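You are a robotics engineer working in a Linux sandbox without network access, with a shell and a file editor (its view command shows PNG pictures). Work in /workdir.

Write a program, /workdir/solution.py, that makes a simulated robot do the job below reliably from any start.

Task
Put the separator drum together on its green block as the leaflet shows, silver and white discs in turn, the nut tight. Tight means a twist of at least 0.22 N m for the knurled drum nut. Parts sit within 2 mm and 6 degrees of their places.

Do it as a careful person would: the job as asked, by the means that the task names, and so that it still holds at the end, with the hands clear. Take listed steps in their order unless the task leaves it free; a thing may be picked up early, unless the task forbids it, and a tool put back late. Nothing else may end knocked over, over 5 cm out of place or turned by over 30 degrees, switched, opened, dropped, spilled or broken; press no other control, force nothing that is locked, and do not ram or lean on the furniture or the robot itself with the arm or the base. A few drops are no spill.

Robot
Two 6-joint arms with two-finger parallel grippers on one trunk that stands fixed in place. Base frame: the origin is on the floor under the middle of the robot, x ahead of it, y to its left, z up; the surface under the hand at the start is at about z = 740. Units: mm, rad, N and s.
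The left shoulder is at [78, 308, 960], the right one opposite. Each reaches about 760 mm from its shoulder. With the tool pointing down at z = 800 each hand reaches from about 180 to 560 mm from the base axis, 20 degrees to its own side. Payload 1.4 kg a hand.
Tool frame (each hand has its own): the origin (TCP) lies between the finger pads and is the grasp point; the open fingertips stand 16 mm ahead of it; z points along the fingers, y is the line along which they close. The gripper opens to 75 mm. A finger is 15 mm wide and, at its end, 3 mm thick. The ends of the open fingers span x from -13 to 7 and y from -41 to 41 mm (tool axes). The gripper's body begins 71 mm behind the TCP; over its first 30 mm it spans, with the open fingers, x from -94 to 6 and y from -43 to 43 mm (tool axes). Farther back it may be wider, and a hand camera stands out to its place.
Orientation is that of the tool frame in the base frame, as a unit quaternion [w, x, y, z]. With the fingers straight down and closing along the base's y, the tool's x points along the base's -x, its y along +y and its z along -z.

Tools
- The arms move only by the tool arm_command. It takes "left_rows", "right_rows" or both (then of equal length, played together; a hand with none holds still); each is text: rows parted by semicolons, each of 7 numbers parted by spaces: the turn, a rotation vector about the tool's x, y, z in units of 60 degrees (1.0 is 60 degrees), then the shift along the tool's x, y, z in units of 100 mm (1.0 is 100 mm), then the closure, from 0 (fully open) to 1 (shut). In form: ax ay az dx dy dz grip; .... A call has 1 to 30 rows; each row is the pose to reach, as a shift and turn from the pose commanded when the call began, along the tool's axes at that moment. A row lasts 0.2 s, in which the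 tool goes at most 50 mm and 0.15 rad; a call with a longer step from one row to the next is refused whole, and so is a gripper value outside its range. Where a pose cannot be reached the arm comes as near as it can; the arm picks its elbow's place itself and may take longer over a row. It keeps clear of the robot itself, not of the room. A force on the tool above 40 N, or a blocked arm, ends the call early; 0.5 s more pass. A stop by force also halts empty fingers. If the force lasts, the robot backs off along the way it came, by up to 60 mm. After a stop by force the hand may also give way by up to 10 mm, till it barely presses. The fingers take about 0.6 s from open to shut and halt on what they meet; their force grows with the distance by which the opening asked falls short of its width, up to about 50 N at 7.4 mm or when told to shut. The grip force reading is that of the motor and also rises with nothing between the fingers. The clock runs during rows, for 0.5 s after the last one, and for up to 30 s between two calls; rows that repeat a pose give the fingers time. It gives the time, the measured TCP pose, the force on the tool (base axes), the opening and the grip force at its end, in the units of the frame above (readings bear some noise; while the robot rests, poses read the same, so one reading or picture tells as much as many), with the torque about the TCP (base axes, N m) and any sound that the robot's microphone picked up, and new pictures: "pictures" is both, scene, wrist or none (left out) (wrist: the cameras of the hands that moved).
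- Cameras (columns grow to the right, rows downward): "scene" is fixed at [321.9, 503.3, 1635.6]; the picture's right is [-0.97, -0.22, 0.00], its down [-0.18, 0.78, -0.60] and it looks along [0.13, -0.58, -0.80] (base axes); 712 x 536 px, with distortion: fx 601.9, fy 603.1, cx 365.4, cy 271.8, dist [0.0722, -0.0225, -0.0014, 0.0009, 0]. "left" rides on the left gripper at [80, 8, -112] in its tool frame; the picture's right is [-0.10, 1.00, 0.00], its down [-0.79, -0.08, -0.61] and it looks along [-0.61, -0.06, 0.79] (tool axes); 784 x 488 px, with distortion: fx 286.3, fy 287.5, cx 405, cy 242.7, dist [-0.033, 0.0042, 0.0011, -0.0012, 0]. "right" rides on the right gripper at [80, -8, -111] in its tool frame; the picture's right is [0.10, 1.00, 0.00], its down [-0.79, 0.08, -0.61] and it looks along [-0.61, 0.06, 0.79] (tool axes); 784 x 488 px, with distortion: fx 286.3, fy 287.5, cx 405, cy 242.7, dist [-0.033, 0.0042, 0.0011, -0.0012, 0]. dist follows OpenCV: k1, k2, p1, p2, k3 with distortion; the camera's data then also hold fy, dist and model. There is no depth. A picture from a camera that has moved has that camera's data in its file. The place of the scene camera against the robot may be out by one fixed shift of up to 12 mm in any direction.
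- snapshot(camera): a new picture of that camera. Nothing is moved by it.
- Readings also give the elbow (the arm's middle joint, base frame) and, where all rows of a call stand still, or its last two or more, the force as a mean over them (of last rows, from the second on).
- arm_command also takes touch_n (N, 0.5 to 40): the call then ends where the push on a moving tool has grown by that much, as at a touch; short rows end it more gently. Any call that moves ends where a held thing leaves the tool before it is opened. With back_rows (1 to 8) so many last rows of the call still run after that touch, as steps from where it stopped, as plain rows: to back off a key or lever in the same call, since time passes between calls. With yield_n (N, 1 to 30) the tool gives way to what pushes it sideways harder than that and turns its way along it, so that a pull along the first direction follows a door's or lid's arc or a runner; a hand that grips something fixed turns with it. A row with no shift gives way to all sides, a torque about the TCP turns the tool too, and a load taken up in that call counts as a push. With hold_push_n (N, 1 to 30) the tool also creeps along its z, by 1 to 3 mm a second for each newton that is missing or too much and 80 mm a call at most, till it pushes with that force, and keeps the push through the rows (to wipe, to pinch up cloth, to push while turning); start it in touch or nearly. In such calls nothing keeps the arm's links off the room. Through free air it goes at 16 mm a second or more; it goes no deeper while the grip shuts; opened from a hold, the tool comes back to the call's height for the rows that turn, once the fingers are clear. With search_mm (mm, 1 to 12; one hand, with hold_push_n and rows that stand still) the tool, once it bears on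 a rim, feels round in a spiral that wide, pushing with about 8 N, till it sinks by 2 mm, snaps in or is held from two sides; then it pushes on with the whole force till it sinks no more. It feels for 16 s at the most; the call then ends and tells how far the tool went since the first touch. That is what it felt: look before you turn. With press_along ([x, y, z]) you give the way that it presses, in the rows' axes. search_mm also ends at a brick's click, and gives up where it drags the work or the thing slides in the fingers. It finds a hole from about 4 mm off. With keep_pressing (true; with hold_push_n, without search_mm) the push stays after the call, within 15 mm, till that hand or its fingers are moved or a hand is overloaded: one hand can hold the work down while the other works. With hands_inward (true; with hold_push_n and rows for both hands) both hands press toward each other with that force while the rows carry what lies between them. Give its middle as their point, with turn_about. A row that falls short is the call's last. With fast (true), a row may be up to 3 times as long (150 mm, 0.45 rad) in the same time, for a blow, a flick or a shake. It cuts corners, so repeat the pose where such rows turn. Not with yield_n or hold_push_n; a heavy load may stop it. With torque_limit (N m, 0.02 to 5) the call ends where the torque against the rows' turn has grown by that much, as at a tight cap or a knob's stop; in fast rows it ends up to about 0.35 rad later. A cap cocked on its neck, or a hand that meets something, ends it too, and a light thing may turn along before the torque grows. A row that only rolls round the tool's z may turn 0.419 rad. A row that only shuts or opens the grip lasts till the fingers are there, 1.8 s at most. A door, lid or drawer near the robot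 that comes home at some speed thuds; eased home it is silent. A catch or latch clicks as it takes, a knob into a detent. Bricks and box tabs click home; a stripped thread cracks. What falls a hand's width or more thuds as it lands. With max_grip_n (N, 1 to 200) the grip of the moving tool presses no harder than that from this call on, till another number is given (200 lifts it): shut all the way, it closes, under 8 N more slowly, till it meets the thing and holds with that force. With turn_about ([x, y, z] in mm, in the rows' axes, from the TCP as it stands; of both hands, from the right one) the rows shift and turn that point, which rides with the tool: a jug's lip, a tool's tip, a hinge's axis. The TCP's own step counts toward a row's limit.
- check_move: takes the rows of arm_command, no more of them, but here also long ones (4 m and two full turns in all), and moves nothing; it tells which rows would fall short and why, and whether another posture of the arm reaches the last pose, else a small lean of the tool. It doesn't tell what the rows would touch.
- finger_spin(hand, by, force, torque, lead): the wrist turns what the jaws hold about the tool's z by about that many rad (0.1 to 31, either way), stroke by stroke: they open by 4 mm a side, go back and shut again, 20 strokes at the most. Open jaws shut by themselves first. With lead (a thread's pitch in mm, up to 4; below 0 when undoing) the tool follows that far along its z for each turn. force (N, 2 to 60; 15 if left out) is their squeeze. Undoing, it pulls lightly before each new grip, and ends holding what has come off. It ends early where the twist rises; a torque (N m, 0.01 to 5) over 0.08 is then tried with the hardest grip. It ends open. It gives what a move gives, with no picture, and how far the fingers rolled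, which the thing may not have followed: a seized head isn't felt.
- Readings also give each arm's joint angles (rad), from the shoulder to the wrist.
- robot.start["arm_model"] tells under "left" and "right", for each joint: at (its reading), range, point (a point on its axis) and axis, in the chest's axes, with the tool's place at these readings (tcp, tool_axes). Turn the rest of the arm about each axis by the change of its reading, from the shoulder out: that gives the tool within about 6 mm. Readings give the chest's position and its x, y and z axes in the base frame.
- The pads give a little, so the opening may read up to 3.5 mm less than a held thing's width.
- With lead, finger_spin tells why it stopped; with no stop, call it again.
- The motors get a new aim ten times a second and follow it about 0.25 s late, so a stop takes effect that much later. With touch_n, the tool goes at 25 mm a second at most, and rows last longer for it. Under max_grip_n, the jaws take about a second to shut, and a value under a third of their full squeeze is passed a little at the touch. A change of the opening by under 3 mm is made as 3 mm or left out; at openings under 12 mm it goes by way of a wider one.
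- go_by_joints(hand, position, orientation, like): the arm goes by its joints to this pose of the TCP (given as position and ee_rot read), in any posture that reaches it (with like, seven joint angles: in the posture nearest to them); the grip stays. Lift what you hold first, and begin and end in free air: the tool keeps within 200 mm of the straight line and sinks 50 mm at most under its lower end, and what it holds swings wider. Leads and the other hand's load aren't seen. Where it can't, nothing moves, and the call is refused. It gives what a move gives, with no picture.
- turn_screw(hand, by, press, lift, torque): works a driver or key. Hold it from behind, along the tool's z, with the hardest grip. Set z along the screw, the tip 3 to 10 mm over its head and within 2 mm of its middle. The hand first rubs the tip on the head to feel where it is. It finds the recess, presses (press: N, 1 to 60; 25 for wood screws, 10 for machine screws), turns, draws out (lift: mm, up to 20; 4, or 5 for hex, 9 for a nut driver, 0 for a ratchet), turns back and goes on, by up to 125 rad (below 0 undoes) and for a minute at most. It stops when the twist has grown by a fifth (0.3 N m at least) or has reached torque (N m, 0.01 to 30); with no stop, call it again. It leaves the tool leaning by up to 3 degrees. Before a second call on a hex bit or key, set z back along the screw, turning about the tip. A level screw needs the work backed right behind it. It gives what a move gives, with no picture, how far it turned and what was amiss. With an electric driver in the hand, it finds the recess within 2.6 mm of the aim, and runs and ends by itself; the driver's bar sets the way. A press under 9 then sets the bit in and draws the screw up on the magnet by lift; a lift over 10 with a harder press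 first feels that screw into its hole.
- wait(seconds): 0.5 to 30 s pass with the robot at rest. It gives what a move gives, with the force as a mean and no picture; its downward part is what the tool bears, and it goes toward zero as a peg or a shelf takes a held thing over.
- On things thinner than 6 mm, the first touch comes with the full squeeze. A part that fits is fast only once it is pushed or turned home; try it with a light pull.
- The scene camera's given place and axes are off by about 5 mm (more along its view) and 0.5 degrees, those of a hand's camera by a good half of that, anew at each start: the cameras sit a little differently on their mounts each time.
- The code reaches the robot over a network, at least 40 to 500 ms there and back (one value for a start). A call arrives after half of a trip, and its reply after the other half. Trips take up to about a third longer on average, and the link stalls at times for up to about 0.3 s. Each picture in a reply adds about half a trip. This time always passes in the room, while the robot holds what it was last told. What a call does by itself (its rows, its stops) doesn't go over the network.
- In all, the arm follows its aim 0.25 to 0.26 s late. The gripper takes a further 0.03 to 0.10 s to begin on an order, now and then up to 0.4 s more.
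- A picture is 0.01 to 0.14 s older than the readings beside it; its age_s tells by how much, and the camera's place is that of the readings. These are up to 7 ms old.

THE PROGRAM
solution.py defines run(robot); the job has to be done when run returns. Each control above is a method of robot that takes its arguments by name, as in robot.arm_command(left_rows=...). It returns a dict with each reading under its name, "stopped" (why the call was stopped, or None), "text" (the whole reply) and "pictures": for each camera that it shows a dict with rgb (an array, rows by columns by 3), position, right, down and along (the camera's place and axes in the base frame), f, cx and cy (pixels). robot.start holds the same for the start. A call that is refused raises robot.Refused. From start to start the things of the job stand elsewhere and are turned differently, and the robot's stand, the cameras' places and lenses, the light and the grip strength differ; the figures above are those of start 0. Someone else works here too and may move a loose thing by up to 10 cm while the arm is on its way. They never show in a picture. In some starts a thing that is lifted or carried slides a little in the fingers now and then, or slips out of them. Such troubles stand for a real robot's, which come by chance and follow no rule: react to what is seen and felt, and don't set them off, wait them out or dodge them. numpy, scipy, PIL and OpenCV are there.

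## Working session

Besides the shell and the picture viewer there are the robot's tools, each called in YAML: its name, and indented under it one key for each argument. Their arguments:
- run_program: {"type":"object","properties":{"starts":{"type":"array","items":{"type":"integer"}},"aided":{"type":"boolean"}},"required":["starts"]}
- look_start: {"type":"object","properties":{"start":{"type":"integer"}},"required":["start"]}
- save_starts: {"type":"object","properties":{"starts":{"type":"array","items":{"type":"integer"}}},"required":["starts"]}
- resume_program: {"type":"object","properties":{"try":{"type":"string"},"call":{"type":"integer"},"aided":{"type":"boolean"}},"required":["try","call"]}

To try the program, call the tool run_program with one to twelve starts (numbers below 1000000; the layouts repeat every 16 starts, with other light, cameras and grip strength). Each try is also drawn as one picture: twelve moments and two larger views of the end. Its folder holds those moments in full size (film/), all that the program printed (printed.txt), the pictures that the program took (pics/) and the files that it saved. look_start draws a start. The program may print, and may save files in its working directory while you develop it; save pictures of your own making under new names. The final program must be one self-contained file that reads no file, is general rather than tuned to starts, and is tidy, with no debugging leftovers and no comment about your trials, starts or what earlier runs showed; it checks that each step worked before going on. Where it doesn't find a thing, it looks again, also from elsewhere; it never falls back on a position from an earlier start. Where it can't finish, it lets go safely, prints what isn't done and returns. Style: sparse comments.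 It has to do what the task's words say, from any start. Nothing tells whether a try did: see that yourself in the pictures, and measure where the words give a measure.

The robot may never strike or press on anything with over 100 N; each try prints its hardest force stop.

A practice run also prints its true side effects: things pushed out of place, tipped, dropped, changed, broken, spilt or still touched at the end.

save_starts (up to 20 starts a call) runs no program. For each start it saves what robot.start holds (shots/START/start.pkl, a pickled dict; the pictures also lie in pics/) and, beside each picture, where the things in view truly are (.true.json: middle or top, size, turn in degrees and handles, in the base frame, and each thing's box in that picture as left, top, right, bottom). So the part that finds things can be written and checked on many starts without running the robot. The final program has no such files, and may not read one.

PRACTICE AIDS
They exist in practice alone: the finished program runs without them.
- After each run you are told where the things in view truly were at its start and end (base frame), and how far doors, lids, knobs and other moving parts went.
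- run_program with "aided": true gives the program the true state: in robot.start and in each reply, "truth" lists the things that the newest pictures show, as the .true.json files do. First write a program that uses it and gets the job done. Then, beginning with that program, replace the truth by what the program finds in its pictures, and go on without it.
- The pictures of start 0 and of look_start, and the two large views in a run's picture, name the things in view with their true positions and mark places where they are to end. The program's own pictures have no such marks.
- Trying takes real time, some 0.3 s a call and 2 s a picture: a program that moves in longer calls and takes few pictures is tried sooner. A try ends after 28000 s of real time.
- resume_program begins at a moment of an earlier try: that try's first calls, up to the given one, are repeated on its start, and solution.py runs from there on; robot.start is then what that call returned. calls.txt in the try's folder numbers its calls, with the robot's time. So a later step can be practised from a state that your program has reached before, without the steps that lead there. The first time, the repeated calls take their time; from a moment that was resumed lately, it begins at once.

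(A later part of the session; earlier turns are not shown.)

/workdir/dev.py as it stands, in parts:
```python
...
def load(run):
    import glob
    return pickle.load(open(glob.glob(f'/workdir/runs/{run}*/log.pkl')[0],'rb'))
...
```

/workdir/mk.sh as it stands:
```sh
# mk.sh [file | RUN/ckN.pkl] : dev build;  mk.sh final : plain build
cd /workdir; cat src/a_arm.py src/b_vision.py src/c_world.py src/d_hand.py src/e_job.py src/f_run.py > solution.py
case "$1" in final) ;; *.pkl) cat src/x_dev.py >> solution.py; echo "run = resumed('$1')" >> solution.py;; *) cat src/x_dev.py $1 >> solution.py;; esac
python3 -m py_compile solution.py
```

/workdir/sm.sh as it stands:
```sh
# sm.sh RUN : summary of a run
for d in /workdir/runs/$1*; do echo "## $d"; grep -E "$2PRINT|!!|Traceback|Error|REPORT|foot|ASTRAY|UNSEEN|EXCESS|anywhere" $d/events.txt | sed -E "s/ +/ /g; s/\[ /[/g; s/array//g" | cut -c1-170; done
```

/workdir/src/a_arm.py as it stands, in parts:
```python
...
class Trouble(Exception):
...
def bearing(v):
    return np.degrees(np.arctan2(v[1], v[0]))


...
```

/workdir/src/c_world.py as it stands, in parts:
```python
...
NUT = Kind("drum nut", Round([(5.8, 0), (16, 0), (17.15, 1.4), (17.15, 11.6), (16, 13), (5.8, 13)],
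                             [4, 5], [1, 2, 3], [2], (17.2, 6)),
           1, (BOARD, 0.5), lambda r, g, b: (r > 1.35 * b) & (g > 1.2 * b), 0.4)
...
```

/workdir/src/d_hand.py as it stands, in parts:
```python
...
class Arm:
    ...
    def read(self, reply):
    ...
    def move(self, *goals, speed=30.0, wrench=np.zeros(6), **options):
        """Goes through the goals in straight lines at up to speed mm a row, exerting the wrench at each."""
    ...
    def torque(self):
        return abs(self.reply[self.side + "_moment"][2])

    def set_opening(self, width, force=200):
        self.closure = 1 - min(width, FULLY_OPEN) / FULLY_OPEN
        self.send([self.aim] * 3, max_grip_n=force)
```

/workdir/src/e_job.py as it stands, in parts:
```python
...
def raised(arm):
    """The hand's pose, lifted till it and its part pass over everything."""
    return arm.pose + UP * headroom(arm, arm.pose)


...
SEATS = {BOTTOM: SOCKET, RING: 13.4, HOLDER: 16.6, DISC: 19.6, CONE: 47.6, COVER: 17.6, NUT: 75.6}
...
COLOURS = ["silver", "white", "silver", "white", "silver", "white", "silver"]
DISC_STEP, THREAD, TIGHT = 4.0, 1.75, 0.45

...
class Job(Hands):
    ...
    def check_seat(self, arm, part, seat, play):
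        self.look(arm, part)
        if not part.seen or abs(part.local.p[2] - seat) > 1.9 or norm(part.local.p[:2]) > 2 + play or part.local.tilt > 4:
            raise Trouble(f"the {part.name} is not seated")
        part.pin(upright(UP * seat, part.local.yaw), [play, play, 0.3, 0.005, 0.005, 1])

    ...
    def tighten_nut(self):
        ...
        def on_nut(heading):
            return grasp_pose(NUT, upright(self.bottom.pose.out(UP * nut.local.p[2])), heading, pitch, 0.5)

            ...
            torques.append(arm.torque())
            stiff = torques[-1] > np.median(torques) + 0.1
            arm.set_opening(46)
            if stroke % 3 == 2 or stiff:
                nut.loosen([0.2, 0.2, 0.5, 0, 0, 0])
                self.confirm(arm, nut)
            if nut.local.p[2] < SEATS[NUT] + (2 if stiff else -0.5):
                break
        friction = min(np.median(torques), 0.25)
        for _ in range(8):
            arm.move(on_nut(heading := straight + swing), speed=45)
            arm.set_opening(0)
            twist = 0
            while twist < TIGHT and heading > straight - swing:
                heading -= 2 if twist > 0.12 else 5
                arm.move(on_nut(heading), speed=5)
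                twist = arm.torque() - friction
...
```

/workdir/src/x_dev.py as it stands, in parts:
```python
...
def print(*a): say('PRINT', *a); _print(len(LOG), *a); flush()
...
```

```bash
cd /workdir; cat src/b_vision.py; cat tr.py show.py rp.py; ls runs
```

```text
# ---------------------------------------------------------------- shapes

def circle(r, z, count):
    a = np.linspace(0, 2 * np.pi, count, endpoint=False)
    return np.c_[r * np.cos(a), r * np.sin(a), np.full(count, z)], np.c_[-np.sin(a), np.cos(a), 0 * a]


def stroke(start, end, spacing):
    count = int(np.clip(norm(end - start) / spacing, 2, 22))
    along = (np.arange(count)[:, None] + 0.5) / count
    return start + along * (end - start), np.tile(unit(end - start), (count, 1))


class Round:
    """A turned part given by its section (radius, height), anticlockwise.

    Creases index the corners that always show, contours those that show only against the background,
    flanks the sides that give a silhouette; skin is a circle on the surface where its colour is read.
    """

    def __init__(self, section, creases, contours, flanks, skin):
        self.section, self.creases, self.contours, self.flanks = np.array(section, float), creases, contours, flanks
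        self.radius, self.height = self.section.max(axis=0)
        self.skin = circle(*skin, 36)[0]
        solid = np.zeros((int(self.height * 4) + 4, int(self.radius * 4) + 4), np.uint8)
        cv2.fillPoly(solid, [np.round(self.section * 4 + [0, 1]).astype(np.int32)], 1)
        self.solid = cv2.erode(solid, np.ones((3, 3), np.uint8)) > 0

    def contains(self, points):
        row = np.clip(points[..., 2] * 4 + 1.5, 0, self.solid.shape[0] - 1).astype(int)
        column = np.minimum(np.hypot(points[..., 0], points[..., 1]) * 4 + 0.5, self.solid.shape[1] - 1).astype(int)
        return self.solid[row, column]

    def edges(self, eye):
        lines = []
        for i in self.creases + self.contours:
            r, z = self.section[i]
            points, tangents = circle(r, z, int(np.clip(3 * r, 24, 72)))
            if i in self.contours:
                outward, rise = points[:, :2] @ eye[:2] / r - r, eye[2] - z
                before, after = self.section[i] - self.section[i - 1], self.section[i + 1] - self.section[i]
                keep = (before[1] * outward > before[0] * rise) != (after[1] * outward > after[0] * rise)
                points, tangents = points[keep], tangents[keep]
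            lines.append((points, tangents))
        for i in self.flanks:
            (r0, z0), (r1, z1) = self.section[i:i + 2]
            cosine = (r0 + (r1 - r0) / (z1 - z0) * (eye[2] - z0)) / max(np.hypot(eye[0], eye[1]), 1e-6)
            for side in (-1, 1) if abs(cosine) < 0.95 else ():
                a = np.arctan2(eye[1], eye[0]) + side * np.arccos(cosine)
                way = np.array([np.cos(a), np.sin(a), 0])
                lines.append(stroke(r0 * way + z0 * UP, r1 * way + z1 * UP, 2.2))
        return lines


class Blocky:
    """Boxes (half x, half y, bottom, top) less hollows; rims (half x, half y, height, post) show as edges."""

    def __init__(self, boxes, hollows, rims, skin):
        self.boxes, self.hollows, self.lines = boxes, hollows, []
        self.radius = max(np.hypot(box[0], box[1]) for box in boxes)
        self.height = max(box[3] for box in boxes)
        self.skin = circle(*skin, 36)[0]
        for a, b, z, post in rims:
            corners = np.array([[a, b, z], [-a, b, z], [-a, -b, z], [a, -b, z]], float)
            for start, end in zip(corners, np.roll(corners, -1, axis=0)):
                self.lines.append(stroke(start + 0.06 * (end - start), end - 0.06 * (end - start), 2.2))
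                if post:
                    self.lines.append(stroke(start, start + post * UP, 1.2))

    def contains(self, points):
        x, y, z = np.abs(points[..., 0]), np.abs(points[..., 1]), points[..., 2]

        def within(boxes, skin):
            return np.any([(x < a - skin) & (y < b - skin) & (z > low + skin) & (z < high - skin)
                           for a, b, low, high in boxes], axis=0)
        return within(self.boxes, 0.3) & ~within(self.hollows, -0.3)

    def edges(self, eye):
        return self.lines


def hidden(points, eye, shape, pose):
    """Which of the points lie behind the shape, seen from the eye."""
    start, way = pose.into(points), unit(eye - points) @ pose.R
    middle, size = UP * shape.height / 2, np.hypot(shape.radius, shape.height / 2)
    along = np.sum((middle - start) * way, axis=1)
    near = (norm(start + along[:, None] * way - middle) < size) & (along > -size)
    result = np.zeros(len(points), bool)
    if near.any():
        t = np.maximum(along[near] - size, 1.0)[:, None] + np.arange(0, 2 * size, 1.2)
        result[near] = shape.contains(start[near, None] + t[..., None] * way[near, None]).any(axis=1)
    return result


def hand_hulls(opening):
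    """Convex pieces of a hand, as corner points in its tool frame."""
    cuts = [(16, -5, 2.7), (-12, -25, 7.4), (-30, -38, 15), (-50, -64, 24), (-72, -94, 24)]
    rings = [[(6.5, 0, z), (6.5, thick, z), (far, 0, z), (far, min(thick, 6), z)] for z, far, thick in cuts]
    hulls = [(np.array(a + b) + [0, opening / 2, 0]) * [1, side, 1] for side in (-1, 1) for a, b in zip(rings, rings[1:])]
    return hulls + [np.array([(x, y, z) for x in (8, -94) for y in (-50, 50) for z in (-68, -125)], float)]


def finger_edges(opening):
    """The fingers' outlines as the hand's own camera sees them, in the tool frame."""
    outer = [(6.5, 2.47, 15), (6.5, 5.19, 0), (6.5, 7.37, -12), (6.5, 14.96, -30), (6.5, 23.26, -50)]
    pairs = [*zip(outer, outer[1:]), ((-8.32, 0, 12), (-33.82, 0, -25)), ((6.5, 0.6, 14.87), (6.5, 2.4, 14.87))]
    return [stroke(*((np.array(pair) + [0, opening / 2, 0]) * [1, side, 1]), 2.2) for side in (-1, 1) for pair in pairs]


# ---------------------------------------------------------------- pictures

class Sighting:
    """A fitted pose with its score and its normal equations (info, pull) about the expected pose."""

    def __init__(self, pose, score=0.0, share=0.0, info=None, pull=None, strain=0.0):
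        self.pose, self.score, self.share, self.info, self.pull, self.strain = pose, score, share, info, pull, strain


class View:
    def __init__(self, picture):
        self.focal = np.array([picture["f"], picture.get("fy", picture["f"])])
        self.middle = np.array([picture["cx"], picture["cy"]])
        self.dist = np.array(picture.get("dist", np.zeros(5)), float)
        axes = np.array([picture[key] for key in ("right", "down", "along")]).T
        self.camera = Pose(rot(rotvec(axes)), picture["position"])
        self.smooth = cv2.GaussianBlur(picture["rgb"].astype(np.float32), (0, 0), 0.7)
        self.free = np.zeros(self.smooth.shape[:2], np.uint8)
        self.free[4:-4, 4:-4] = 1
        self.grain = None

    def project(self, points):
        local = self.camera.into(points)
        depth = np.maximum(local[..., 2], 5.0)
        x, y = np.clip(local[..., 0] / depth, -2.2, 2.2), np.clip(local[..., 1] / depth, -2.2, 2.2)
        k1, k2, p1, p2, k3 = self.dist
        r2 = x * x + y * y
        gain = 1 + r2 * (k1 + r2 * (k2 + r2 * k3))
        bent = np.stack([x * gain + 2 * p1 * x * y + p2 * (r2 + 2 * x * x),
                         y * gain + p1 * (r2 + 2 * y * y) + 2 * p2 * x * y], axis=-1)
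        return bent * self.focal + self.middle

    def gradient(self, points):
        """Pixels per mm: for each point a 2 x 3 matrix."""
        return np.stack([self.project(points + 0.1 * axis) - self.project(points) for axis in np.eye(3)], axis=-1) / 0.1

    def on_level(self, uv, z):
        matrix = np.array([[self.focal[0], 0, self.middle[0]], [0, self.focal[1], self.middle[1]], [0, 0, 1]])
        xy = cv2.undistortPoints(np.array(uv, float).reshape(-1, 1, 2), matrix, self.dist)[:, 0]
        rays = np.c_[xy, np.ones(len(xy))] @ self.camera.R.T
        return self.camera.p + rays * ((z - self.camera.p[2]) / np.minimum(rays[:, 2], -0.05))[:, None]

    def sample(self, image, uv, mode=cv2.INTER_LINEAR):
        if len(uv) == 0:
            return np.zeros(uv.shape[:-1] + image.shape[2:])
        flat = uv.reshape(len(uv), -1, 2).astype(np.float32)
        return cv2.remap(image, flat, None, mode).reshape(uv.shape[:-1] + image.shape[2:])

    def shows(self, uv):
        return self.sample(self.free, uv, cv2.INTER_NEAREST) > 0

    def blank(self, hulls, margin):
        for hull in hulls:
            if self.camera.into(hull)[:, 2].min() > 10:
                corners = cv2.convexHull(np.round(self.project(hull)).astype(np.int32))
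                cv2.fillConvexPoly(self.free, corners, 0)
                cv2.polylines(self.free, [corners], True, 0, 2 * margin)

    def visible(self, points, bodies):
        seen = self.shows(self.project(points))
        for shape, pose in bodies:
            seen[seen] = ~hidden(points[seen], self.camera.p, shape, pose)
        return seen

    def trace(self, points, tangents):
        uv = self.project(points)
        return uv, unit(self.project(points + 0.2 * tangents) - uv)[:, ::-1] * [-1, 1]

    def outline(self, shape, pose, others=()):
        """Visible edge points and tangents in the shape's frame, and their share of those that face the camera."""
        points, tangents = (np.vstack(column) for column in zip(*shape.edges(pose.into(self.camera.p))))
        facing = ~hidden(pose.out(points), self.camera.p, shape, pose)
        points, tangents = points[facing], tangents[facing]
        seen = self.visible(pose.out(points), others)
        return points[seen], tangents[seen], seen.mean()

    def colours(self, shape, pose, others=()):
        points = pose.out(shape.skin)
        return self.sample(self.smooth, self.project(points[self.visible(points, [(shape, pose), *others])]))

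    def edge_near(self, uv, normals, reach):
        """Offset along each normal to the likeliest edge within reach (pixels), and its strength from 0 to 1."""
        offsets = np.arange(-np.ceil(reach) - 1.5, np.ceil(reach) + 1.6, 0.5)
        line = uv[:, None] + offsets[:, None] * normals[:, None]
        side = (normals[:, ::-1] * [1, -1])[:, None]
        colours = sum(self.sample(self.smooth, line + s * side) for s in (-1, 0, 1)) / 3
        slope = norm(colours[:, 2:] - colours[:, :-2]) / (colours[:, 1:-1].mean(axis=2) + 60)
        left, mid, right = slope[:, :-2], slope[:, 1:-1], slope[:, 2:]
        peak = (mid >= left) & (mid > right) & self.shows(line[:, 2:-2])
        where = offsets[2:-2] + 0.25 * (right - left) / np.maximum(2 * mid - left - right, 1e-6) * peak
        strength = peak * np.clip((mid - 0.015) / (mid + 0.04), 0, 1)
        best = np.argmax(strength * np.exp(-2 * (where / reach) ** 2), axis=1)[:, None]
        return np.take_along_axis(where, best, 1)[:, 0], np.take_along_axis(strength, best, 1)[:, 0]

    def agreement(self, uv, normals):
        """How well the picture's gradients follow the normals, from -1 to 1."""
        if self.grain is None:
            soft = cv2.GaussianBlur(self.smooth, (0, 0), 0.6)
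            gx, gy = (cv2.Sobel(soft, cv2.CV_32F, *d) / (soft.mean(axis=2, keepdims=True) + 60) for d in ((1, 0), (0, 1)))
            doubled = np.dstack([(gx * gx - gy * gy).sum(axis=2), (2 * gx * gy).sum(axis=2)])
            doubled *= (self.free / (norm(doubled) + 0.06))[..., None]
            self.grain = cv2.GaussianBlur(doubled.astype(np.float32), (0, 0), 1.0)
        grain = self.sample(self.grain, uv)
        return grain[..., 0] * (normals[:, 0] ** 2 - normals[:, 1] ** 2) + grain[..., 1] * 2 * normals[:, 0] * normals[:, 1]

    def slide(self, shape, pose, offsets, others=()):
        """The agreement of the shape's outline with the picture for each shift in pixels."""
        points, tangents, share = self.outline(shape, pose, others)
        if len(points) < 15:
            return np.zeros(len(offsets))
        thin = max(1, len(points) // 90)
        uv, normals = self.trace(pose.out(points[::thin]), tangents[::thin] @ pose.R.T)
        return self.agreement(uv + offsets[:, None], normals).mean(axis=1) * share ** 0.3

    def fit(self, shape, expected, spread, start, others=(), reaches=(4, 3, 2.5, 2, 1.5, 1.5)):
        """Refines start on the picture's edges; spread is the covariance about the expected pose."""
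        pose, prior = start, np.linalg.inv(spread + 1e-9 * np.eye(6))
        for count, reach in enumerate(reaches):
            if count % 3 == 0:
                local, tangents, share = self.outline(shape, pose, others)
                if len(local) < 15:
                    return Sighting(pose)
            points = pose.out(local)
            uv, normals = self.trace(points, tangents @ pose.R.T)
            offset, strength = self.edge_near(uv, normals, reach)
            strength = strength * np.clip(0.3 + 1.4 * self.agreement(uv + offset[:, None] * normals, normals), 0, 1)
            push = np.einsum("ni,nij->nj", normals, self.gradient(points))
            J = np.c_[push, np.cross(points - pose.p, push)]
            off, step = pose.minus(expected), np.zeros(6)
            for _ in range(3):
                weight = strength / (1 + ((offset - J @ step) / (reach / 3)) ** 2) * min(3, 400 / len(J))
                info, pull = J.T @ (J * weight[:, None]), J.T @ (weight * (offset + J @ off))
                step = np.linalg.solve(info + prior, pull) - off
            pose = expected.nudged(off + step)
        score = np.mean(strength * np.exp(-((offset - J @ step) / 0.9) ** 2))
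        return Sighting(pose, score, share, info, pull, (off + step) @ prior @ (off + step))

    def track(self, shape, expected, spread, others=()):
        """The best fit within the spread."""
        arm = expected.R @ UP * shape.height / 3
        G = self.gradient(expected.p + arm)
        H = np.c_[G, np.cross(arm, G)]
        blur = H @ spread @ H.T + np.eye(2)
        reach = np.minimum(3.5 * np.sqrt(np.diag(blur)), 70)
        offsets = np.stack(np.meshgrid(*(np.arange(-(r // 1.5), r // 1.5 + 1) * 1.5 for r in reach)), -1).reshape(-1, 2)
        strain = np.sum(offsets @ np.linalg.inv(blur) * offsets, axis=1)
        offsets, strain = offsets[strain < 14], strain[strain < 14]
        scores = self.slide(shape, expected, offsets, others) - 0.005 * strain
        fits = []
        for i in peaks(offsets, scores, 4, 3):
            if scores[i] > 0.7 * scores.max() or not fits:
                start = expected.nudged(spread @ H.T @ np.linalg.solve(blur, offsets[i]))
                fits.append(self.fit(shape, expected, spread, start, others))
        return max(fits, key=lambda fit: fit.score - 0.003 * fit.strain)


def peaks(places, scores, apart, count):
    """Indices of the best scores whose places lie apart."""
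    left, found = np.ones(len(scores), bool), []
    while left.any() and len(found) < count:
        found.append(np.flatnonzero(left)[np.argmax(scores[left])])
        left &= norm(places - places[found[-1]]) > apart
    return found

from dev import *
# tr.py RUN n0 n1 names... : truth per look
L,S=load(sys.argv[1])
for n,(name,kw,r) in enumerate(L,1):
    if int(sys.argv[2])<=n<=int(sys.argv[3]) and r.get('truth') and r['pictures']:
        print(n,' | '.join('%s %s z%s t%d y%d'%(t['name'].split()[-1],' '.join('%d'%x for x in t['centre']),'-'.join('%d'%x for x in t['foot_top_z']),t['tilt'],t['yaw']) for t in r['truth'] if any(k in t['name'] for k in sys.argv[4:])))
from dev import *
# show.py run kind half scale overlay n1 n2 ...
run,kind,half,scale,over=sys.argv[1],sys.argv[2],int(sys.argv[3]),float(sys.argv[4]),int(sys.argv[5]); L,S=load(run); ims=[]
for n in sys.argv[6:]:
    v,T=shot(L,S,int(n)); items=[(k.shape,p) for k,p,_ in T]
    for o in ([0,1] if over==2 else [over]):
        im=draw(v,items,scale) if o else cv2.resize(v.rgb,None,fx=scale,fy=scale,interpolation=cv2.INTER_CUBIC)
        if kind!='all':
            k,p,_=[t for t in T if kind in t[0].name][0]; c=v.project(p.out(UP*k.shape.height*.5)); c=np.clip(c,half,[784-half,488-half])
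            x0,y0=((c-half)*scale).astype(int); im=im[y0:y0+int(2*half*scale),x0:x0+int(2*half*scale)][::-1,::-1].copy()
        else: im=im[:int(360*scale)].copy()
        cv2.putText(im,n,(5,18),0,.6,(255,255,0),2); ims.append(im)
mont(ims,'v/a.png',cols=max(1,min(len(ims),1600//ims[0].shape[1])))
# rp.py RUN [ncalls]: replay the logged replies through the current solution.py (dev build), with a profile
import sys,pickle,glob,cv2,os,cProfile,pstats,time
L,_=pickle.load(open(glob.glob(f'/workdir/runs/{sys.argv[1]}*/log.pkl')[0],'rb')); N=int(sys.argv[2]) if len(sys.argv)>2 else len(L)
def dec(r): return dict(r,pictures={k:dict(p,rgb=cv2.imdecode(p['rgb'],1)) for k,p in r['pictures'].items()})
class R:
    class Refused(Exception): pass
    def __init__(s): s.start=dec(L[0][2]); s.i=0
    def __getattr__(s,name):
        def f(**kw):
            s.i+=1
            if s.i>=N or ('pictures' in kw)!=('pictures' in L[s.i][1]): raise RuntimeError('end of replay at %d'%s.i)
            return dec(L[s.i][2])
        return f
sys.path.insert(0,'/workdir'); os.makedirs('/tmp/rp',exist_ok=True); os.chdir('/tmp/rp'); import solution
p=cProfile.Profile(); p.enable(); solution.run(R()); p.disable(); pstats.Stats(p).sort_stats('cumtime').print_stats(32)
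002_start0
003_start0
004_start0
004_start1
004_start7
005_start0
005_start10
005_start4
006_start0
007_start0
008_start3
009_start3
010_start0
011_start0
012_start0
013_start0
014_start0
014_start3
014_start6
015_start0
016_start0
017_start0
018_start0
019_start0
020_start0
021_start0
022_start0
023_start0
024_start0
025_start0
026_start0
027_start0
```

```bash
cd /workdir; ls runs/024_start0 runs/027_start0 | head -70 | tr '\n' ' '; cat > tq.py <<'E'
from dev import *
# tq.py RUN n0 n1 : forces, moments, lags per call
L,S=load(sys.argv[1])
for n,(name,kw,r) in enumerate(L,1):
    if int(sys.argv[2])<=n<=int(sys.argv[3]):
        s='left' if 'left_rows' in kw else 'right'
        rows=kw.get(s+'_rows','').split(';'); last=[float(x) for x in rows[-1].split()] if rows[0] else [0]*7
        w,x,y,z=r[s+'_ee_rot']; R=Rotation.from_quat([x,y,z,w]).as_matrix()
        t={t['name'].split()[-1]:t for t in r.get('truth') or []} if r['pictures'] else {}
        print(n,'t%.0f'%r['t'],len(rows),'cmd%5.1f'%(last[2]*60),'yaw%6.1f'%(bearing(R[:,1])-90),np.array(r[s+'_position']),'F',np.array(r[s+'_force']),'M',r[s+'_moment'],'op',r[s+'_opening'],r[s+'_grasp_force'],' '.join('%s %d'%(k,t[k]['yaw']) for k in ('nut','cover','bottom','block') if k in t))
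E
python3 tq.py 024 455 520 | sed -E 's/ +/ /g'
```

```text
runs/024_start0: calls.txt ck0.pkl ck136.pkl ck163.pkl ck187.pkl ck213.pkl ck238.pkl ck263.pkl ck286.pkl ck308.pkl ck333.pkl ck34.pkl ck356.pkl ck70.pkl ck97.pkl events.txt film film.png log.pkl pics printed.txt solution.py  runs/027_start0: calls.txt ck356.pkl events.txt film film.png log.pkl pics printed.txt solution.py 455 t1055 25 cmd-84.9 yaw 73.8 [451.5 -82.9 854.6] F [-9.3 -2.6 -0.4] M [-0.03, -0.09, -0.11] op 45.5 0.0 
456 t1057 3 cmd 0.0 yaw 73.8 [452.5 -84.1 855. ] F [-8.5 -3.8 -0.1] M [-0.05, -0.12, -0.15] op 33.6 16.5 
457 t1063 30 cmd 84.9 yaw -15.4 [447.5 -76.5 854.5] F [-7.7 -7.1 -0.6] M [-0.01, 0.04, 0.18] op 33.5 16.2 
458 t1065 3 cmd 0.0 yaw -15.4 [448. -77.2 855. ] F [ 0.3 -1.2 0.1] M [0.01, -0.03, -0.03] op 45.5 0.1 
459 t1066 1 cmd 0.0 yaw -15.4 [448. -77.2 855. ] F [ 0.4 -0.1 0.1] M [-0.01, 0.01, 0.01] op 45.5 0.0 nut -148 cover -44 bottom 20 block -158
460 t1072 25 cmd-84.9 yaw 73.8 [451.3 -83.7 853.1] F [-7.4 -2.5 0.1] M [-0.07, -0.08, -0.09] op 45.5 0.1 
461 t1073 3 cmd 0.0 yaw 73.8 [452. -84.5 853.2] F [-9. -2.9 0.7] M [-0.02, -0.07, -0.05] op 33.7 18.4 
462 t1080 30 cmd 84.9 yaw -15.9 [447.3 -76.1 852.9] F [-8.1 -6.9 -0.2] M [0.04, 0.03, 0.17] op 33.7 18.2 
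463 t1082 3 cmd 0.0 yaw -15.9 [447.5 -76.5 853.3] F [-0.9 -1. -0.2] M [0.03, -0.03, 0.03] op 45.6 0.1 
464 t1087 25 cmd-84.9 yaw 73.7 [450.5 -84.2 853. ] F [-10.6 -3.4 -0.7] M [0.0, -0.09, -0.13] op 45.6 0.0 
465 t1089 3 cmd 0.0 yaw 73.8 [451.9 -85.1 853. ] F [-6.3 -0.4 -0.4] M [-0.07, 0.07, -0.08] op 33.7 18.4 
466 t1096 30 cmd 84.9 yaw -15.2 [446.5 -76. 852.8] F [-7.5 -6.8 0.1] M [0.04, 0.01, 0.17] op 33.7 17.9 
467 t1098 3 cmd 0.0 yaw -15.4 [446.9 -76.9 853. ] F [-0.6 -0.8 -1. ] M [-0.02, -0.02, 0.0] op 45.6 0.1 
468 t1098 1 cmd 0.0 yaw -15.4 [446.9 -76.9 853. ] F [-0.2 -0.4 -0.4] M [0.0, -0.01, 0.05] op 45.6 0.0 nut 33 cover -44 bottom 20 block -158
469 t1104 25 cmd-84.9 yaw 73.8 [452.1 -84. 852.8] F [-8.3 -2.9 0.4] M [-0.03, -0.08, -0.13] op 45.6 0.0 
470 t1106 3 cmd 0.0 yaw 73.9 [452. -84.5 852.5] F [-7. -2.7 -0.1] M [-0.05, 0.03, -0.05] op 33.7 19.0 
471 t1112 30 cmd 84.9 yaw -15.1 [447.7 -75.6 852.7] F [-5.9 -6.4 0.1] M [0.14, -0.02, 0.26] op 34.2 20.3 
472 t1114 3 cmd 0.0 yaw -15.1 [448.2 -76.3 852.9] F [-1.2 -0.3 0.7] M [-0.02, 0.01, -0.02] op 46.2 0.2 
473 t1115 1 cmd 0.0 yaw -15.1 [448.2 -76.3 852.9] F [0.6 0.1 0.7] M [-0.01, 0.02, -0.02] op 46.2 0.1 nut -9 cover -45 bottom 19 block -158
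474 t1121 25 cmd-84.9 yaw 73.8 [451.8 -83.1 852.3] F [-7.5 -2.4 -0.3] M [-0.02, -0.04, -0.13] op 46.2 0.1 
475 t1122 3 cmd 0.0 yaw 73.8 [452.6 -83.5 852.4] F [-7.9 -1.9 -1. ] M [-0.07, -0.09, -0.14] op 33.7 50.0 
476 t1125 11 cmd 4.5 yaw 70.3 [451.1 -81.2 853.6] F [10.1 2.3 -0.5] M [0.02, 0.22, 0.33] op 33.5 50.4 
477 t1127 8 cmd 1.9 yaw 68.3 [451. -80.8 853.7] F [ 8.6 2.5 -0.2] M [0.0, 0.18, 0.21] op 33.3 49.6 
478 t1130 8 cmd 1.9 yaw 66.8 [451. -80.5 853.8] F [10.1 2.7 0.4] M [0.01, 0.18, 0.38] op 33.2 50.0 
479 t1132 9 cmd 1.9 yaw 65.4 [450.7 -80.4 853.7] F [ 8.1 1. -0.3] M [0.08, 0.21, 0.5] op 33.0 50.2 
480 t1134 10 cmd 2.0 yaw 63.9 [450.8 -79.6 852.6] F [-4.6 -4.8 0.9] M [-0.04, 0.11, 0.56] op 33.0 50.1 
481 t1137 11 cmd 2.3 yaw 62.0 [450.8 -79.7 852.1] F [ 3.2 -0.4 5.1] M [0.04, 0.21, 0.61] op 33.0 50.1 
482 t1140 11 cmd 1.4 yaw 60.0 [450.7 -79.6 853.5] F [ 7.5 2. -0.5] M [0.06, 0.16, 0.63] op 33.0 49.7 
483 t1143 11 cmd 2.4 yaw 58.2 [450.4 -79.8 852.3] F [ 3.6 -0.4 4.8] M [-0.04, 0.19, 0.67] op 33.0 49.9 
484 t1146 11 cmd 1.4 yaw 56.3 [450.8 -79.4 853.4] F [ 9.6 1.5 -0.5] M [0.06, 0.13, 0.61] op 33.0 49.7 
485 t1148 11 cmd 1.9 yaw 54.6 [450.7 -79.5 853.5] F [ 9.8 3.2 -0.6] M [0.01, 0.11, 0.65] op 33.0 50.2 
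486 t1150 4 cmd -3.6 yaw 54.6 [450.6 -79.2 853.5] F [ 9.7 2.3 -0.7] M [0.05, 0.17, 0.16] op 33.0 50.3 
487 t1152 3 cmd 0.0 yaw 54.6 [451.3 -79.4 853.1] F [-0.4 -0.6 0.2] M [-0.01, -0.01, -0.02] op 46.1 0.1 
488 t1154 7 cmd -0.1 yaw 54.6 [450.4 -79.9 886.6] F [ 0.3 -0.7 -4.6] M [0.11, -0.05, 0.1] op 46.1 0.1 
489 t1154 1 cmd 0.0 yaw 54.6 [450.4 -79.8 886.8] F [ 0.2 -1.8 -4.8] M [0.14, -0.05, 0.06] op 46.1 0.0 nut -20 cover -52 bottom 20 block -158
490 t1159 20 cmd 72.9 yaw -20.3 [ 305.3 -390. 943.8] F [ 0.7 1.2 -4. ] M [-0.01, -0.13, 0.12] op 46.1 0.0 
```

```bash
cd /workdir; wc -l runs/027_start0/events.txt; tail -1 runs/027_start0/calls.txt; python3 tq.py 027 100 200 | sed -E 's/ +/ /g' | tail -32; tail -3 runs/024_start0/calls.txt
```

```text
189 runs/027_start0/events.txt
508 1167.1 s arm_command
122 t1077 23 cmd 84.9 yaw -15.7 [447.8 -76.2 854.1] F [-8.2 -7. 0.2] M [0.0, 0.04, 0.17] op 33.6 19.3 
123 t1079 3 cmd 0.0 yaw -15.7 [448.1 -76.7 854.5] F [-1. -0.5 -0.2] M [0.01, 0.01, 0.02] op 45.6 0.2 
124 t1080 1 cmd 0.0 yaw -15.7 [448.1 -76.6 854.5] F [-0.5 -0.3 0.2] M [0.01, 0.03, 0.02] op 45.6 0.1 nut -58 cover -43 bottom 20 block -158
125 t1086 24 cmd-84.9 yaw 73.5 [450.9 -83.8 853. ] F [-7.5 -2.1 -0.7] M [-0.07, -0.05, -0.13] op 45.6 0.1 
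126 t1087 3 cmd 0.0 yaw 73.5 [452.1 -83.7 853.1] F [-9.7 -3.5 -0.1] M [-0.04, -0.02, -0.07] op 33.7 18.0 
127 t1093 23 cmd 84.9 yaw -15.7 [447.2 -76.4 852.9] F [-9.1 -6.7 1. ] M [0.05, 0.02, 0.16] op 33.7 18.0 
128 t1094 3 cmd 0.0 yaw -15.7 [447.7 -77.3 853.1] F [-0.3 -0.4 -0.3] M [-0.01, -0.01, 0.05] op 45.6 0.1 
129 t1100 24 cmd-84.9 yaw 73.7 [451.5 -83.8 853.8] F [-10. -3.7 -1.2] M [-0.02, -0.09, -0.12] op 45.6 0.3 
130 t1102 3 cmd 0.0 yaw 73.8 [452.2 -83.9 853.8] F [-10.3 -3.8 0.2] M [0.02, -0.07, -0.09] op 33.7 18.4 
131 t1107 23 cmd 84.9 yaw -15.6 [447.3 -76.3 853.7] F [-7.6 -5.9 -0.6] M [-0.04, 0.0, 0.13] op 33.6 18.5 
132 t1108 3 cmd 0.0 yaw -15.6 [447.6 -76.7 854.1] F [-0.7 -1.1 -0.5] M [-0.02, 0.0, 0.01] op 45.6 0.0 
133 t1114 24 cmd-84.9 yaw 73.7 [451.4 -83.4 853.2] F [-10.1 -3. -1.1] M [-0.02, -0.12, -0.12] op 45.6 0.1 
134 t1116 3 cmd 0.0 yaw 73.6 [452.5 -83.6 853.6] F [-10. -2.4 0.2] M [-0.04, -0.02, -0.08] op 33.6 17.4 
135 t1121 23 cmd 84.9 yaw -15.3 [448.4 -75.8 853.2] F [-8. -6.3 -0.8] M [-0.03, -0.02, 0.19] op 33.6 17.5 
136 t1123 3 cmd 0.0 yaw -15.3 [448.7 -76.3 853.6] F [-1. -0.5 -0.7] M [0.02, -0.01, 0.01] op 45.6 0.1 
137 t1123 1 cmd 0.0 yaw -15.3 [448.7 -76.3 853.6] F [ 0.2 -1. 0. ] M [0.01, 0.0, 0.02] op 45.6 0.0 nut 33 cover -44 bottom 19 block -158
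138 t1129 24 cmd-84.9 yaw 73.4 [451.7 -83.6 853.8] F [-10.4 -3.9 0.2] M [-0.04, -0.05, -0.1] op 45.6 0.0 
139 t1131 3 cmd 0.0 yaw 73.7 [452.3 -83.8 853.9] F [-10.6 -4.2 0.1] M [-0.02, -0.06, -0.12] op 33.6 17.5 
140 t1136 23 cmd 84.9 yaw -14.8 [446.2 -75.2 853.4] F [-7.4 -7.4 -0.1] M [0.08, -0.02, 0.34] op 34.3 20.7 
141 t1138 3 cmd 0.0 yaw -14.9 [446.7 -75.8 853.9] F [0. 0.4 0.4] M [0.03, 0.01, 0.0] op 46.2 0.1 
142 t1139 1 cmd 0.0 yaw -14.9 [446.7 -75.8 853.9] F [ 0.3 -0.2 -0.1] M [0.03, 0.0, -0.01] op 46.2 0.0 nut 18 cover -44 bottom 19 block -158
143 t1144 24 cmd-84.9 yaw 73.4 [451.9 -83.5 853.1] F [-10. -3.9 -0.7] M [-0.01, -0.1, -0.11] op 46.2 0.0 
144 t1146 3 cmd 0.0 yaw 73.5 [452.3 -83.6 853.2] F [-5.8 -2.3 -0.3] M [-0.02, -0.03, -0.11] op 33.9 50.6 
145 t1148 11 cmd 4.5 yaw 70.5 [450.8 -80.9 854. ] F [10.1 2.8 0.7] M [0.0, 0.14, 0.41] op 33.7 50.1 
146 t1151 9 cmd 3.6 yaw 67.6 [452.3 -82.6 852.8] F [3.8 1.9 5.3] M [-0.01, 0.25, 0.28] op 33.5 50.4 
147 t1153 8 cmd 1.3 yaw 65.4 [452.4 -82.9 854. ] F [ 8.2 3.4 -0.5] M [-0.02, 0.16, 0.22] op 33.3 50.2 
148 t1156 12 cmd 3.7 yaw 62.7 [450.8 -80.1 853.9] F [10.8 2.4 1.2] M [-0.02, 0.3, 0.6] op 33.0 50.2 
149 t1158 4 cmd -2.9 yaw 62.7 [450.6 -79.8 854. ] F [ 8.8 2.6 -0.4] M [0.03, 0.21, 0.21] op 33.0 50.3 
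150 t1159 3 cmd 0.0 yaw 62.9 [450.8 -80.4 853.4] F [ 0.5 -0.2 -0.6] M [0.0, 0.01, 0.01] op 46.1 0.0 
151 t1161 7 cmd -0.1 yaw 62.8 [450.3 -80.4 887.1] F [-0.2 -1.5 -4.5] M [0.06, -0.07, 0.11] op 46.1 0.1 
152 t1162 1 cmd 0.0 yaw 62.8 [450.3 -80.3 887.3] F [-0.9 -1.2 -4.5] M [0.1, -0.09, 0.14] op 46.1 0.1 nut 18 cover -44 bottom 20 block -158
153 t1167 22 cmd 80.8 yaw -20.3 [ 303.6 -387.7 943.1] F [-0.4 0.2 -5.2] M [0.03, -0.11, 0.12] op 46.1 0.0 
487 1153.5 s arm_command
488 1154.2 s arm_command
489 1159.1 s arm_command
```

```bash
cd /workdir; cp -r src old/src_ctx5; python3 - <<'E'
import re
p='src/e_job.py'; s=open(p).read()
old=s[s.index("        friction = min(np.median(torques), 0.25)"):]
new='''        friction, twists = min(np.median(torques), 0.2), [0.0] * 4
        for _ in range(2):
            arm.move(on_nut(heading := straight + swing), speed=45)
            arm.set_opening(0)
            while sorted(twists)[-4] < TIGHT and heading > straight - swing:
                heading -= 2.5 if twists[-1] > 0.15 else 5
                arm.move(on_nut(heading), speed=5)
                twists.append(arm.torque() - friction)
            arm.move(arm.pose)
            arm.set_opening(46)
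            if sorted(twists)[-4] >= TIGHT:
                break
        arm.move(raised(arm), speed=15)
        self.check_seat(arm, nut, SEATS[NUT], 0.5)
        if sorted(twists)[-4] < 0.7 * TIGHT:
            raise Trouble("the nut is not tight")
'''
s=s.replace(old,new).replace("TIGHT = 4.0, 1.75, 0.45","TIGHT = 4.0, 1.75, 0.4")
open(p,'w').write(s)
E
sh mk.sh
```

```text
(no output)
```

run_program:
  starts: [1]
  aided: true

```text
start 1: the program ran to its end; ended at 442 s after 241 calls; force stops 0; side effects: none; picture: runs/028_start1/film.png
truly, at the start (base frame, mm): green drum block middle [436.0, -62.0, 752.0], turned -2.0 degrees; drum bottom middle [520.0, -205.0, 794.0], turned -49.0 degrees; rubber sealing ring middle [443.0, -360.0, 761.0], turned 0.0 degrees; disc holder middle [537.0, -360.0, 775.0], turned 0.0 degrees; silver disc middle [375.0, 131.0, 768.0], turned 11.0 degrees; white disc middle [390.0, 52.0, 768.0], turned 11.0 degrees; silver disc middle [432.0, 223.0, 768.0], turned 11.0 degrees; white disc middle [520.0, 159.0, 768.0], turned 11.0 degrees; silver disc middle [535.0, 80.0, 768.0], turned 11.0 degrees; white disc middle [462.0, 66.0, 768.0], turned 11.0 degrees; silver disc middle [359.0, 209.0, 768.0], turned 11.0 degrees; red dividing cone middle [447.0, 145.0, 773.0], turned 11.0 degrees; drum cover middle [387.0, -265.0, 779.0], turned 118.0 degrees; knurled drum nut middle [513.0, -283.0, 756.0], turned 76.0 degrees; white drying board middle [485.0, -300.0, 749.0], turned 0.0 degrees; noodle machine crank middle [574.0, 644.0, 927.0], turned to 0.0 degrees (shut 0.0, open 360.0)
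truly, at the end (base frame, mm): green drum block middle [436.0, -62.0, 752.0], turned -2.0 degrees; drum bottom middle [519.0, -205.0, 794.0], turned -44.0 degrees; rubber sealing ring middle [443.0, -360.0, 761.0], turned 0.0 degrees; disc holder middle [537.0, -360.0, 775.0], turned 0.0 degrees; silver disc middle [375.0, 131.0, 768.0], turned 11.0 degrees; white disc middle [390.0, 52.0, 768.0], turned 11.0 degrees; silver disc middle [432.0, 223.0, 768.0], turned 11.0 degrees; white disc middle [520.0, 159.0, 768.0], turned 11.0 degrees; silver disc middle [535.0, 80.0, 768.0], turned 11.0 degrees; white disc middle [462.0, 66.0, 768.0], turned 11.0 degrees; silver disc middle [359.0, 209.0, 768.0], turned 11.0 degrees; red dividing cone middle [447.0, 145.0, 773.0], turned 11.0 degrees; drum cover middle [387.0, -265.0, 779.0], turned 118.0 degrees; knurled drum nut middle [513.0, -283.0, 756.0], turned 76.0 degrees; white drying board middle [485.0, -300.0, 749.0], turned 0.0 degrees; peg board middle [447.0, 145.0, 760.0], turned 11.0 degrees
truly, parts that move: noodle machine crank turns from 0 (shut) to 360 (open) degrees: 0 at the start, 0 to 0 on the way, 0 at the end
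38 the drum bottom does not go on; trying again
66 the drum bottom does not go on; trying again
95 the drum bottom does not go on; trying again
117 the drum bottom does not go on; trying again
140 the drum bottom does not go on; trying again
165 the drum bottom does not go on; trying again
208 the drum bottom does not go on; trying again
232 the drum bottom does not go on
232 Not done: drum bottom, sealing ring, disc holder, silver disc 1, white disc 2, silver disc 3, white disc 4, silver disc 5, white disc 6, silver disc 7, red cone, drum cover, drum nut, tightening
```

run_program:
  starts: [6]
  aided: true

```text
start 6: the program ran to its end; ended at 1255 s after 505 calls; force stops 0; side effects: none; picture: runs/029_start6/film.png
truly, at the start (base frame, mm): green drum block middle [497.0, -37.0, 752.0], turned -83.0 degrees; drum bottom middle [632.0, 15.0, 784.0], turned 92.0 degrees; rubber sealing ring middle [493.0, -310.0, 761.0], turned 0.0 degrees; disc holder middle [587.0, -310.0, 775.0], turned 0.0 degrees; silver disc middle [446.0, 222.0, 768.0], turned -4.0 degrees; white disc middle [441.0, 142.0, 768.0], turned -4.0 degrees; silver disc middle [525.0, 297.0, 768.0], turned -4.0 degrees; white disc middle [594.0, 212.0, 768.0], turned -4.0 degrees; silver disc middle [588.0, 132.0, 768.0], turned -4.0 degrees; white disc middle [514.0, 137.0, 768.0], turned -4.0 degrees; silver disc middle [451.0, 302.0, 768.0], turned -4.0 degrees; red dividing cone middle [520.0, 217.0, 773.0], turned -4.0 degrees; drum cover middle [489.0, -188.0, 779.0], turned 0.0 degrees; knurled drum nut middle [547.0, -248.0, 756.0], turned 0.0 degrees; peg board middle [520.0, 217.0, 760.0], turned -4.0 degrees; white drying board middle [535.0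, -250.0, 749.0], turned 0.0 degrees
truly, at the end (base frame, mm): green drum block middle [497.0, -37.0, 752.0], turned -83.0 degrees; drum bottom middle [497.0, -37.0, 800.0], turned 95.0 degrees; rubber sealing ring middle [496.0, -38.0, 772.0], turned 26.0 degrees; drum cover middle [498.0, -37.0, 803.0], turned 11.0 degrees; knurled drum nut middle [497.0, -37.0, 839.0], turned 9.0 degrees; white drying board middle [535.0, -250.0, 749.0], turned 0.0 degrees; peg board middle [520.0, 217.0, 760.0], turned -4.0 degrees
505 The drum is together and its nut is tight.
```

```bash
cd /workdir; ls -ld --time-style=full-iso runs/028* runs/029*; sh sm.sh 028; sh sm.sh 029; grep -h CHECKPOINT runs/028*/events.txt | tail -1;  grep -h CHECKPOINT runs/029*/events.txt | tail -1
```

```text
drwxr-xr-x 4 agent agent 4096 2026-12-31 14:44:44.677346409 +0000 runs/028_start1
drwxr-xr-x 4 agent agent 4096 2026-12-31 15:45:32.865459207 +0000 runs/029_start6
## /workdir/runs/028_start1
 7 ASTRAY drum bottom [-1.6 2.1 2.7 0. 0.1 0. ]
 18 held drum bottom UNSEEN local [18.8 0.1 48.9] at [432.7 -61.3 823.9] tilt 0.3 open 12.0 true tilt 1 err [1.8 0.1 1.4]
 18 foot 49 0.68 0.35 true 45
 20 foot 43 0.52 0.44 true 45
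 22 foot 44 0.46 0.44 true 45
 24 foot 45 0.67 0.44 true 45
 26 foot 45 0.67 0.37 true 45
 38 PRINT the drum bottom does not go on; trying again
 43 foot 2 0.67 0.36 true 1
 45 foot 2 0.74 0.45 true 1
 47 foot 0 0.72 0.57 true 1
 66 PRINT the drum bottom does not go on; trying again
 71 foot 1 0.77 0.45 true 89
 73 foot 0 0.78 0.55 true 89
 75 foot 87 0.53 0.48 true 89
 95 PRINT the drum bottom does not go on; trying again
100 foot 0 0.59 0.33 true 0
102 foot 89 0.72 0.55 true 0
104 foot 89 0.68 0.53 true 1
117 PRINT the drum bottom does not go on; trying again
122 foot 2 0.74 0.34 true 1
124 foot 0 0.80 0.56 true 1
126 foot 0 0.68 0.47 true 0
140 PRINT the drum bottom does not go on; trying again
145 foot 0 0.66 0.38 true 90
147 foot 16 0.56 0.55 true 90
149 foot 88 0.76 0.54 true 90
165 PRINT the drum bottom does not go on; trying again
170 foot 2 0.60 0.38 true 1
172 foot 1 0.77 0.60 true 1
174 foot 89 0.63 0.39 true 1
208 PRINT the drum bottom does not go on; trying again
213 foot 1 0.72 0.44 true 1
215 foot 0 0.74 0.65 true 90
217 foot 0 0.75 0.58 true 1
232 PRINT the drum bottom does not go on
232 PRINT Not done: drum bottom, sealing ring, disc holder, silver disc 1, white disc 2, silver disc 3, white disc 4, silver disc 5, white disc 6, silver disc 7, red cone
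232 EXCESS blo 0.09(0.21) hol -0.07(0.46) rin -0.11(0.45) nut -0.12(0.55) cov -0.48(0.29) bot -1.09(0.23) dis 1.46(0.25) dis 0.67(0.24)
## /workdir/runs/029_start6
 15 ASTRAY drum bottom [2.7 1.5 -2.2 -0. -0.1 -0. ]
 26 ASTRAY drum bottom [2.5 -0.1 1.2 -1.2 1.3 1.1]
 26 foot 0 0.78 0.50 true 2
 28 foot 4 0.59 0.41 true 2
 30 foot 2 0.61 0.35 true 2
 33 ASTRAY drum bottom [-2.3 0.5 -1.5 1. -0.2 -0.2]
 49 == REPORT drum bottom seen local [-0.3 0. 17.3] tilt 0.4 ('drum bottom', ([0., 0.]), [756.0, 845.0], 0, 99.0)
 77 == REPORT sealing ring seen local [0.5 -0.7 14.2] tilt 1.9 ('rubber sealing ring', ([0., -1.]), [770.0, 777.0], 2, 32.0)
 92 == REPORT sealing ring seen local [-0.1 0. 13.4] tilt 0.1 ('rubber sealing ring', ([0., 0.]), [770.0, 774.0], 0, 29.0)
118 == REPORT disc holder seen local [-0.2 0. 16.4] tilt 0.7 ('disc holder', ([0., 0.]), [773.0, 823.0], 0, 32.0)
145 == REPORT disc seen local [0.1 -0.2 19.9] tilt 0.3 ('silver disc', ([0., 0.]), [776.0, 788.0], 0, -37.0)
171 == REPORT disc seen local [-0.5 0.4 23.5] tilt 0.2 ('white disc', ([0., 1.]), [780.0, 792.0], 0, -19.0)
197 == REPORT disc seen local [0. 0.6 27.1] tilt 0.3 ('silver disc', ([0., 1.]), [784.0, 796.0], 0, -30.0)
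221 == REPORT disc seen local [-0.2 0.5 31.3] tilt 0.4 ('white disc', ([0., 1.]), [788.0, 800.0], 0, -21.0)
246 == REPORT disc seen local [-0.5 -0.1 36. ] tilt 0.3 ('silver disc', ([0., 0.]), [792.0, 804.0], 0, -40.0)
271 == REPORT disc seen local [-0.1 0.5 39.8] tilt 0.1 ('white disc', ([0., 1.]), [796.0, 808.0], 0, -34.0)
295 == REPORT disc seen local [-0.5 0.1 43.1] tilt 0.1 ('white disc', ([0., 1.]), [796.0, 808.0], 0, -33.0)
320 == REPORT red cone seen local [-0.3 0.3 47.5] tilt 0.1 ('red dividing cone', ([0., 1.]), [803.0, 826.0], 0, -30.0)
344 == REPORT drum cover seen local [0.6 -0.4 19.3] tilt 0.7 ('drum cover', ([1., 0.]), [774.0, 833.0], 1, 16.0)
366 == REPORT drum nut seen local [0. -0.4 86.3] tilt 0.9 ('knurled drum nut', ([0., 0.]), [843.0, 856.0], 0, 24.0)
375 == REPORT sealing ring seen local [-0.3 -0.3 13.6] tilt 0.2 ('rubber sealing ring', ([0., 0.]), [770.0, 775.0], 0, 29.0)
375 == REPORT drum cover seen local [0.8 0.4 17.7] tilt 0.1 ('drum cover', ([1., 0.]), [774.0, 833.0], 1, 16.0)
505 == REPORT drum nut seen local [0.3 -0.1 75.6] tilt 0.5 ('knurled drum nut', ([0., 0.]), [832.0, 845.0], 0, 9.0)
505 PRINT The drum is together and its nut is tight.
505 EXCESS blo 0.31(0.13) con -0.43(0.19) hol 0.30(0.21) rin -0.26(0.14) nut 0.09(0.26) cov -0.23(0.15) bot 0.07(0.13) dis 0.26(0.20) dis 0.17(0.18) dis 0.73(0.20) dis 0.
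  1 CHECKPOINT call 0 real 0
366 CHECKPOINT call 365 real 1224
```

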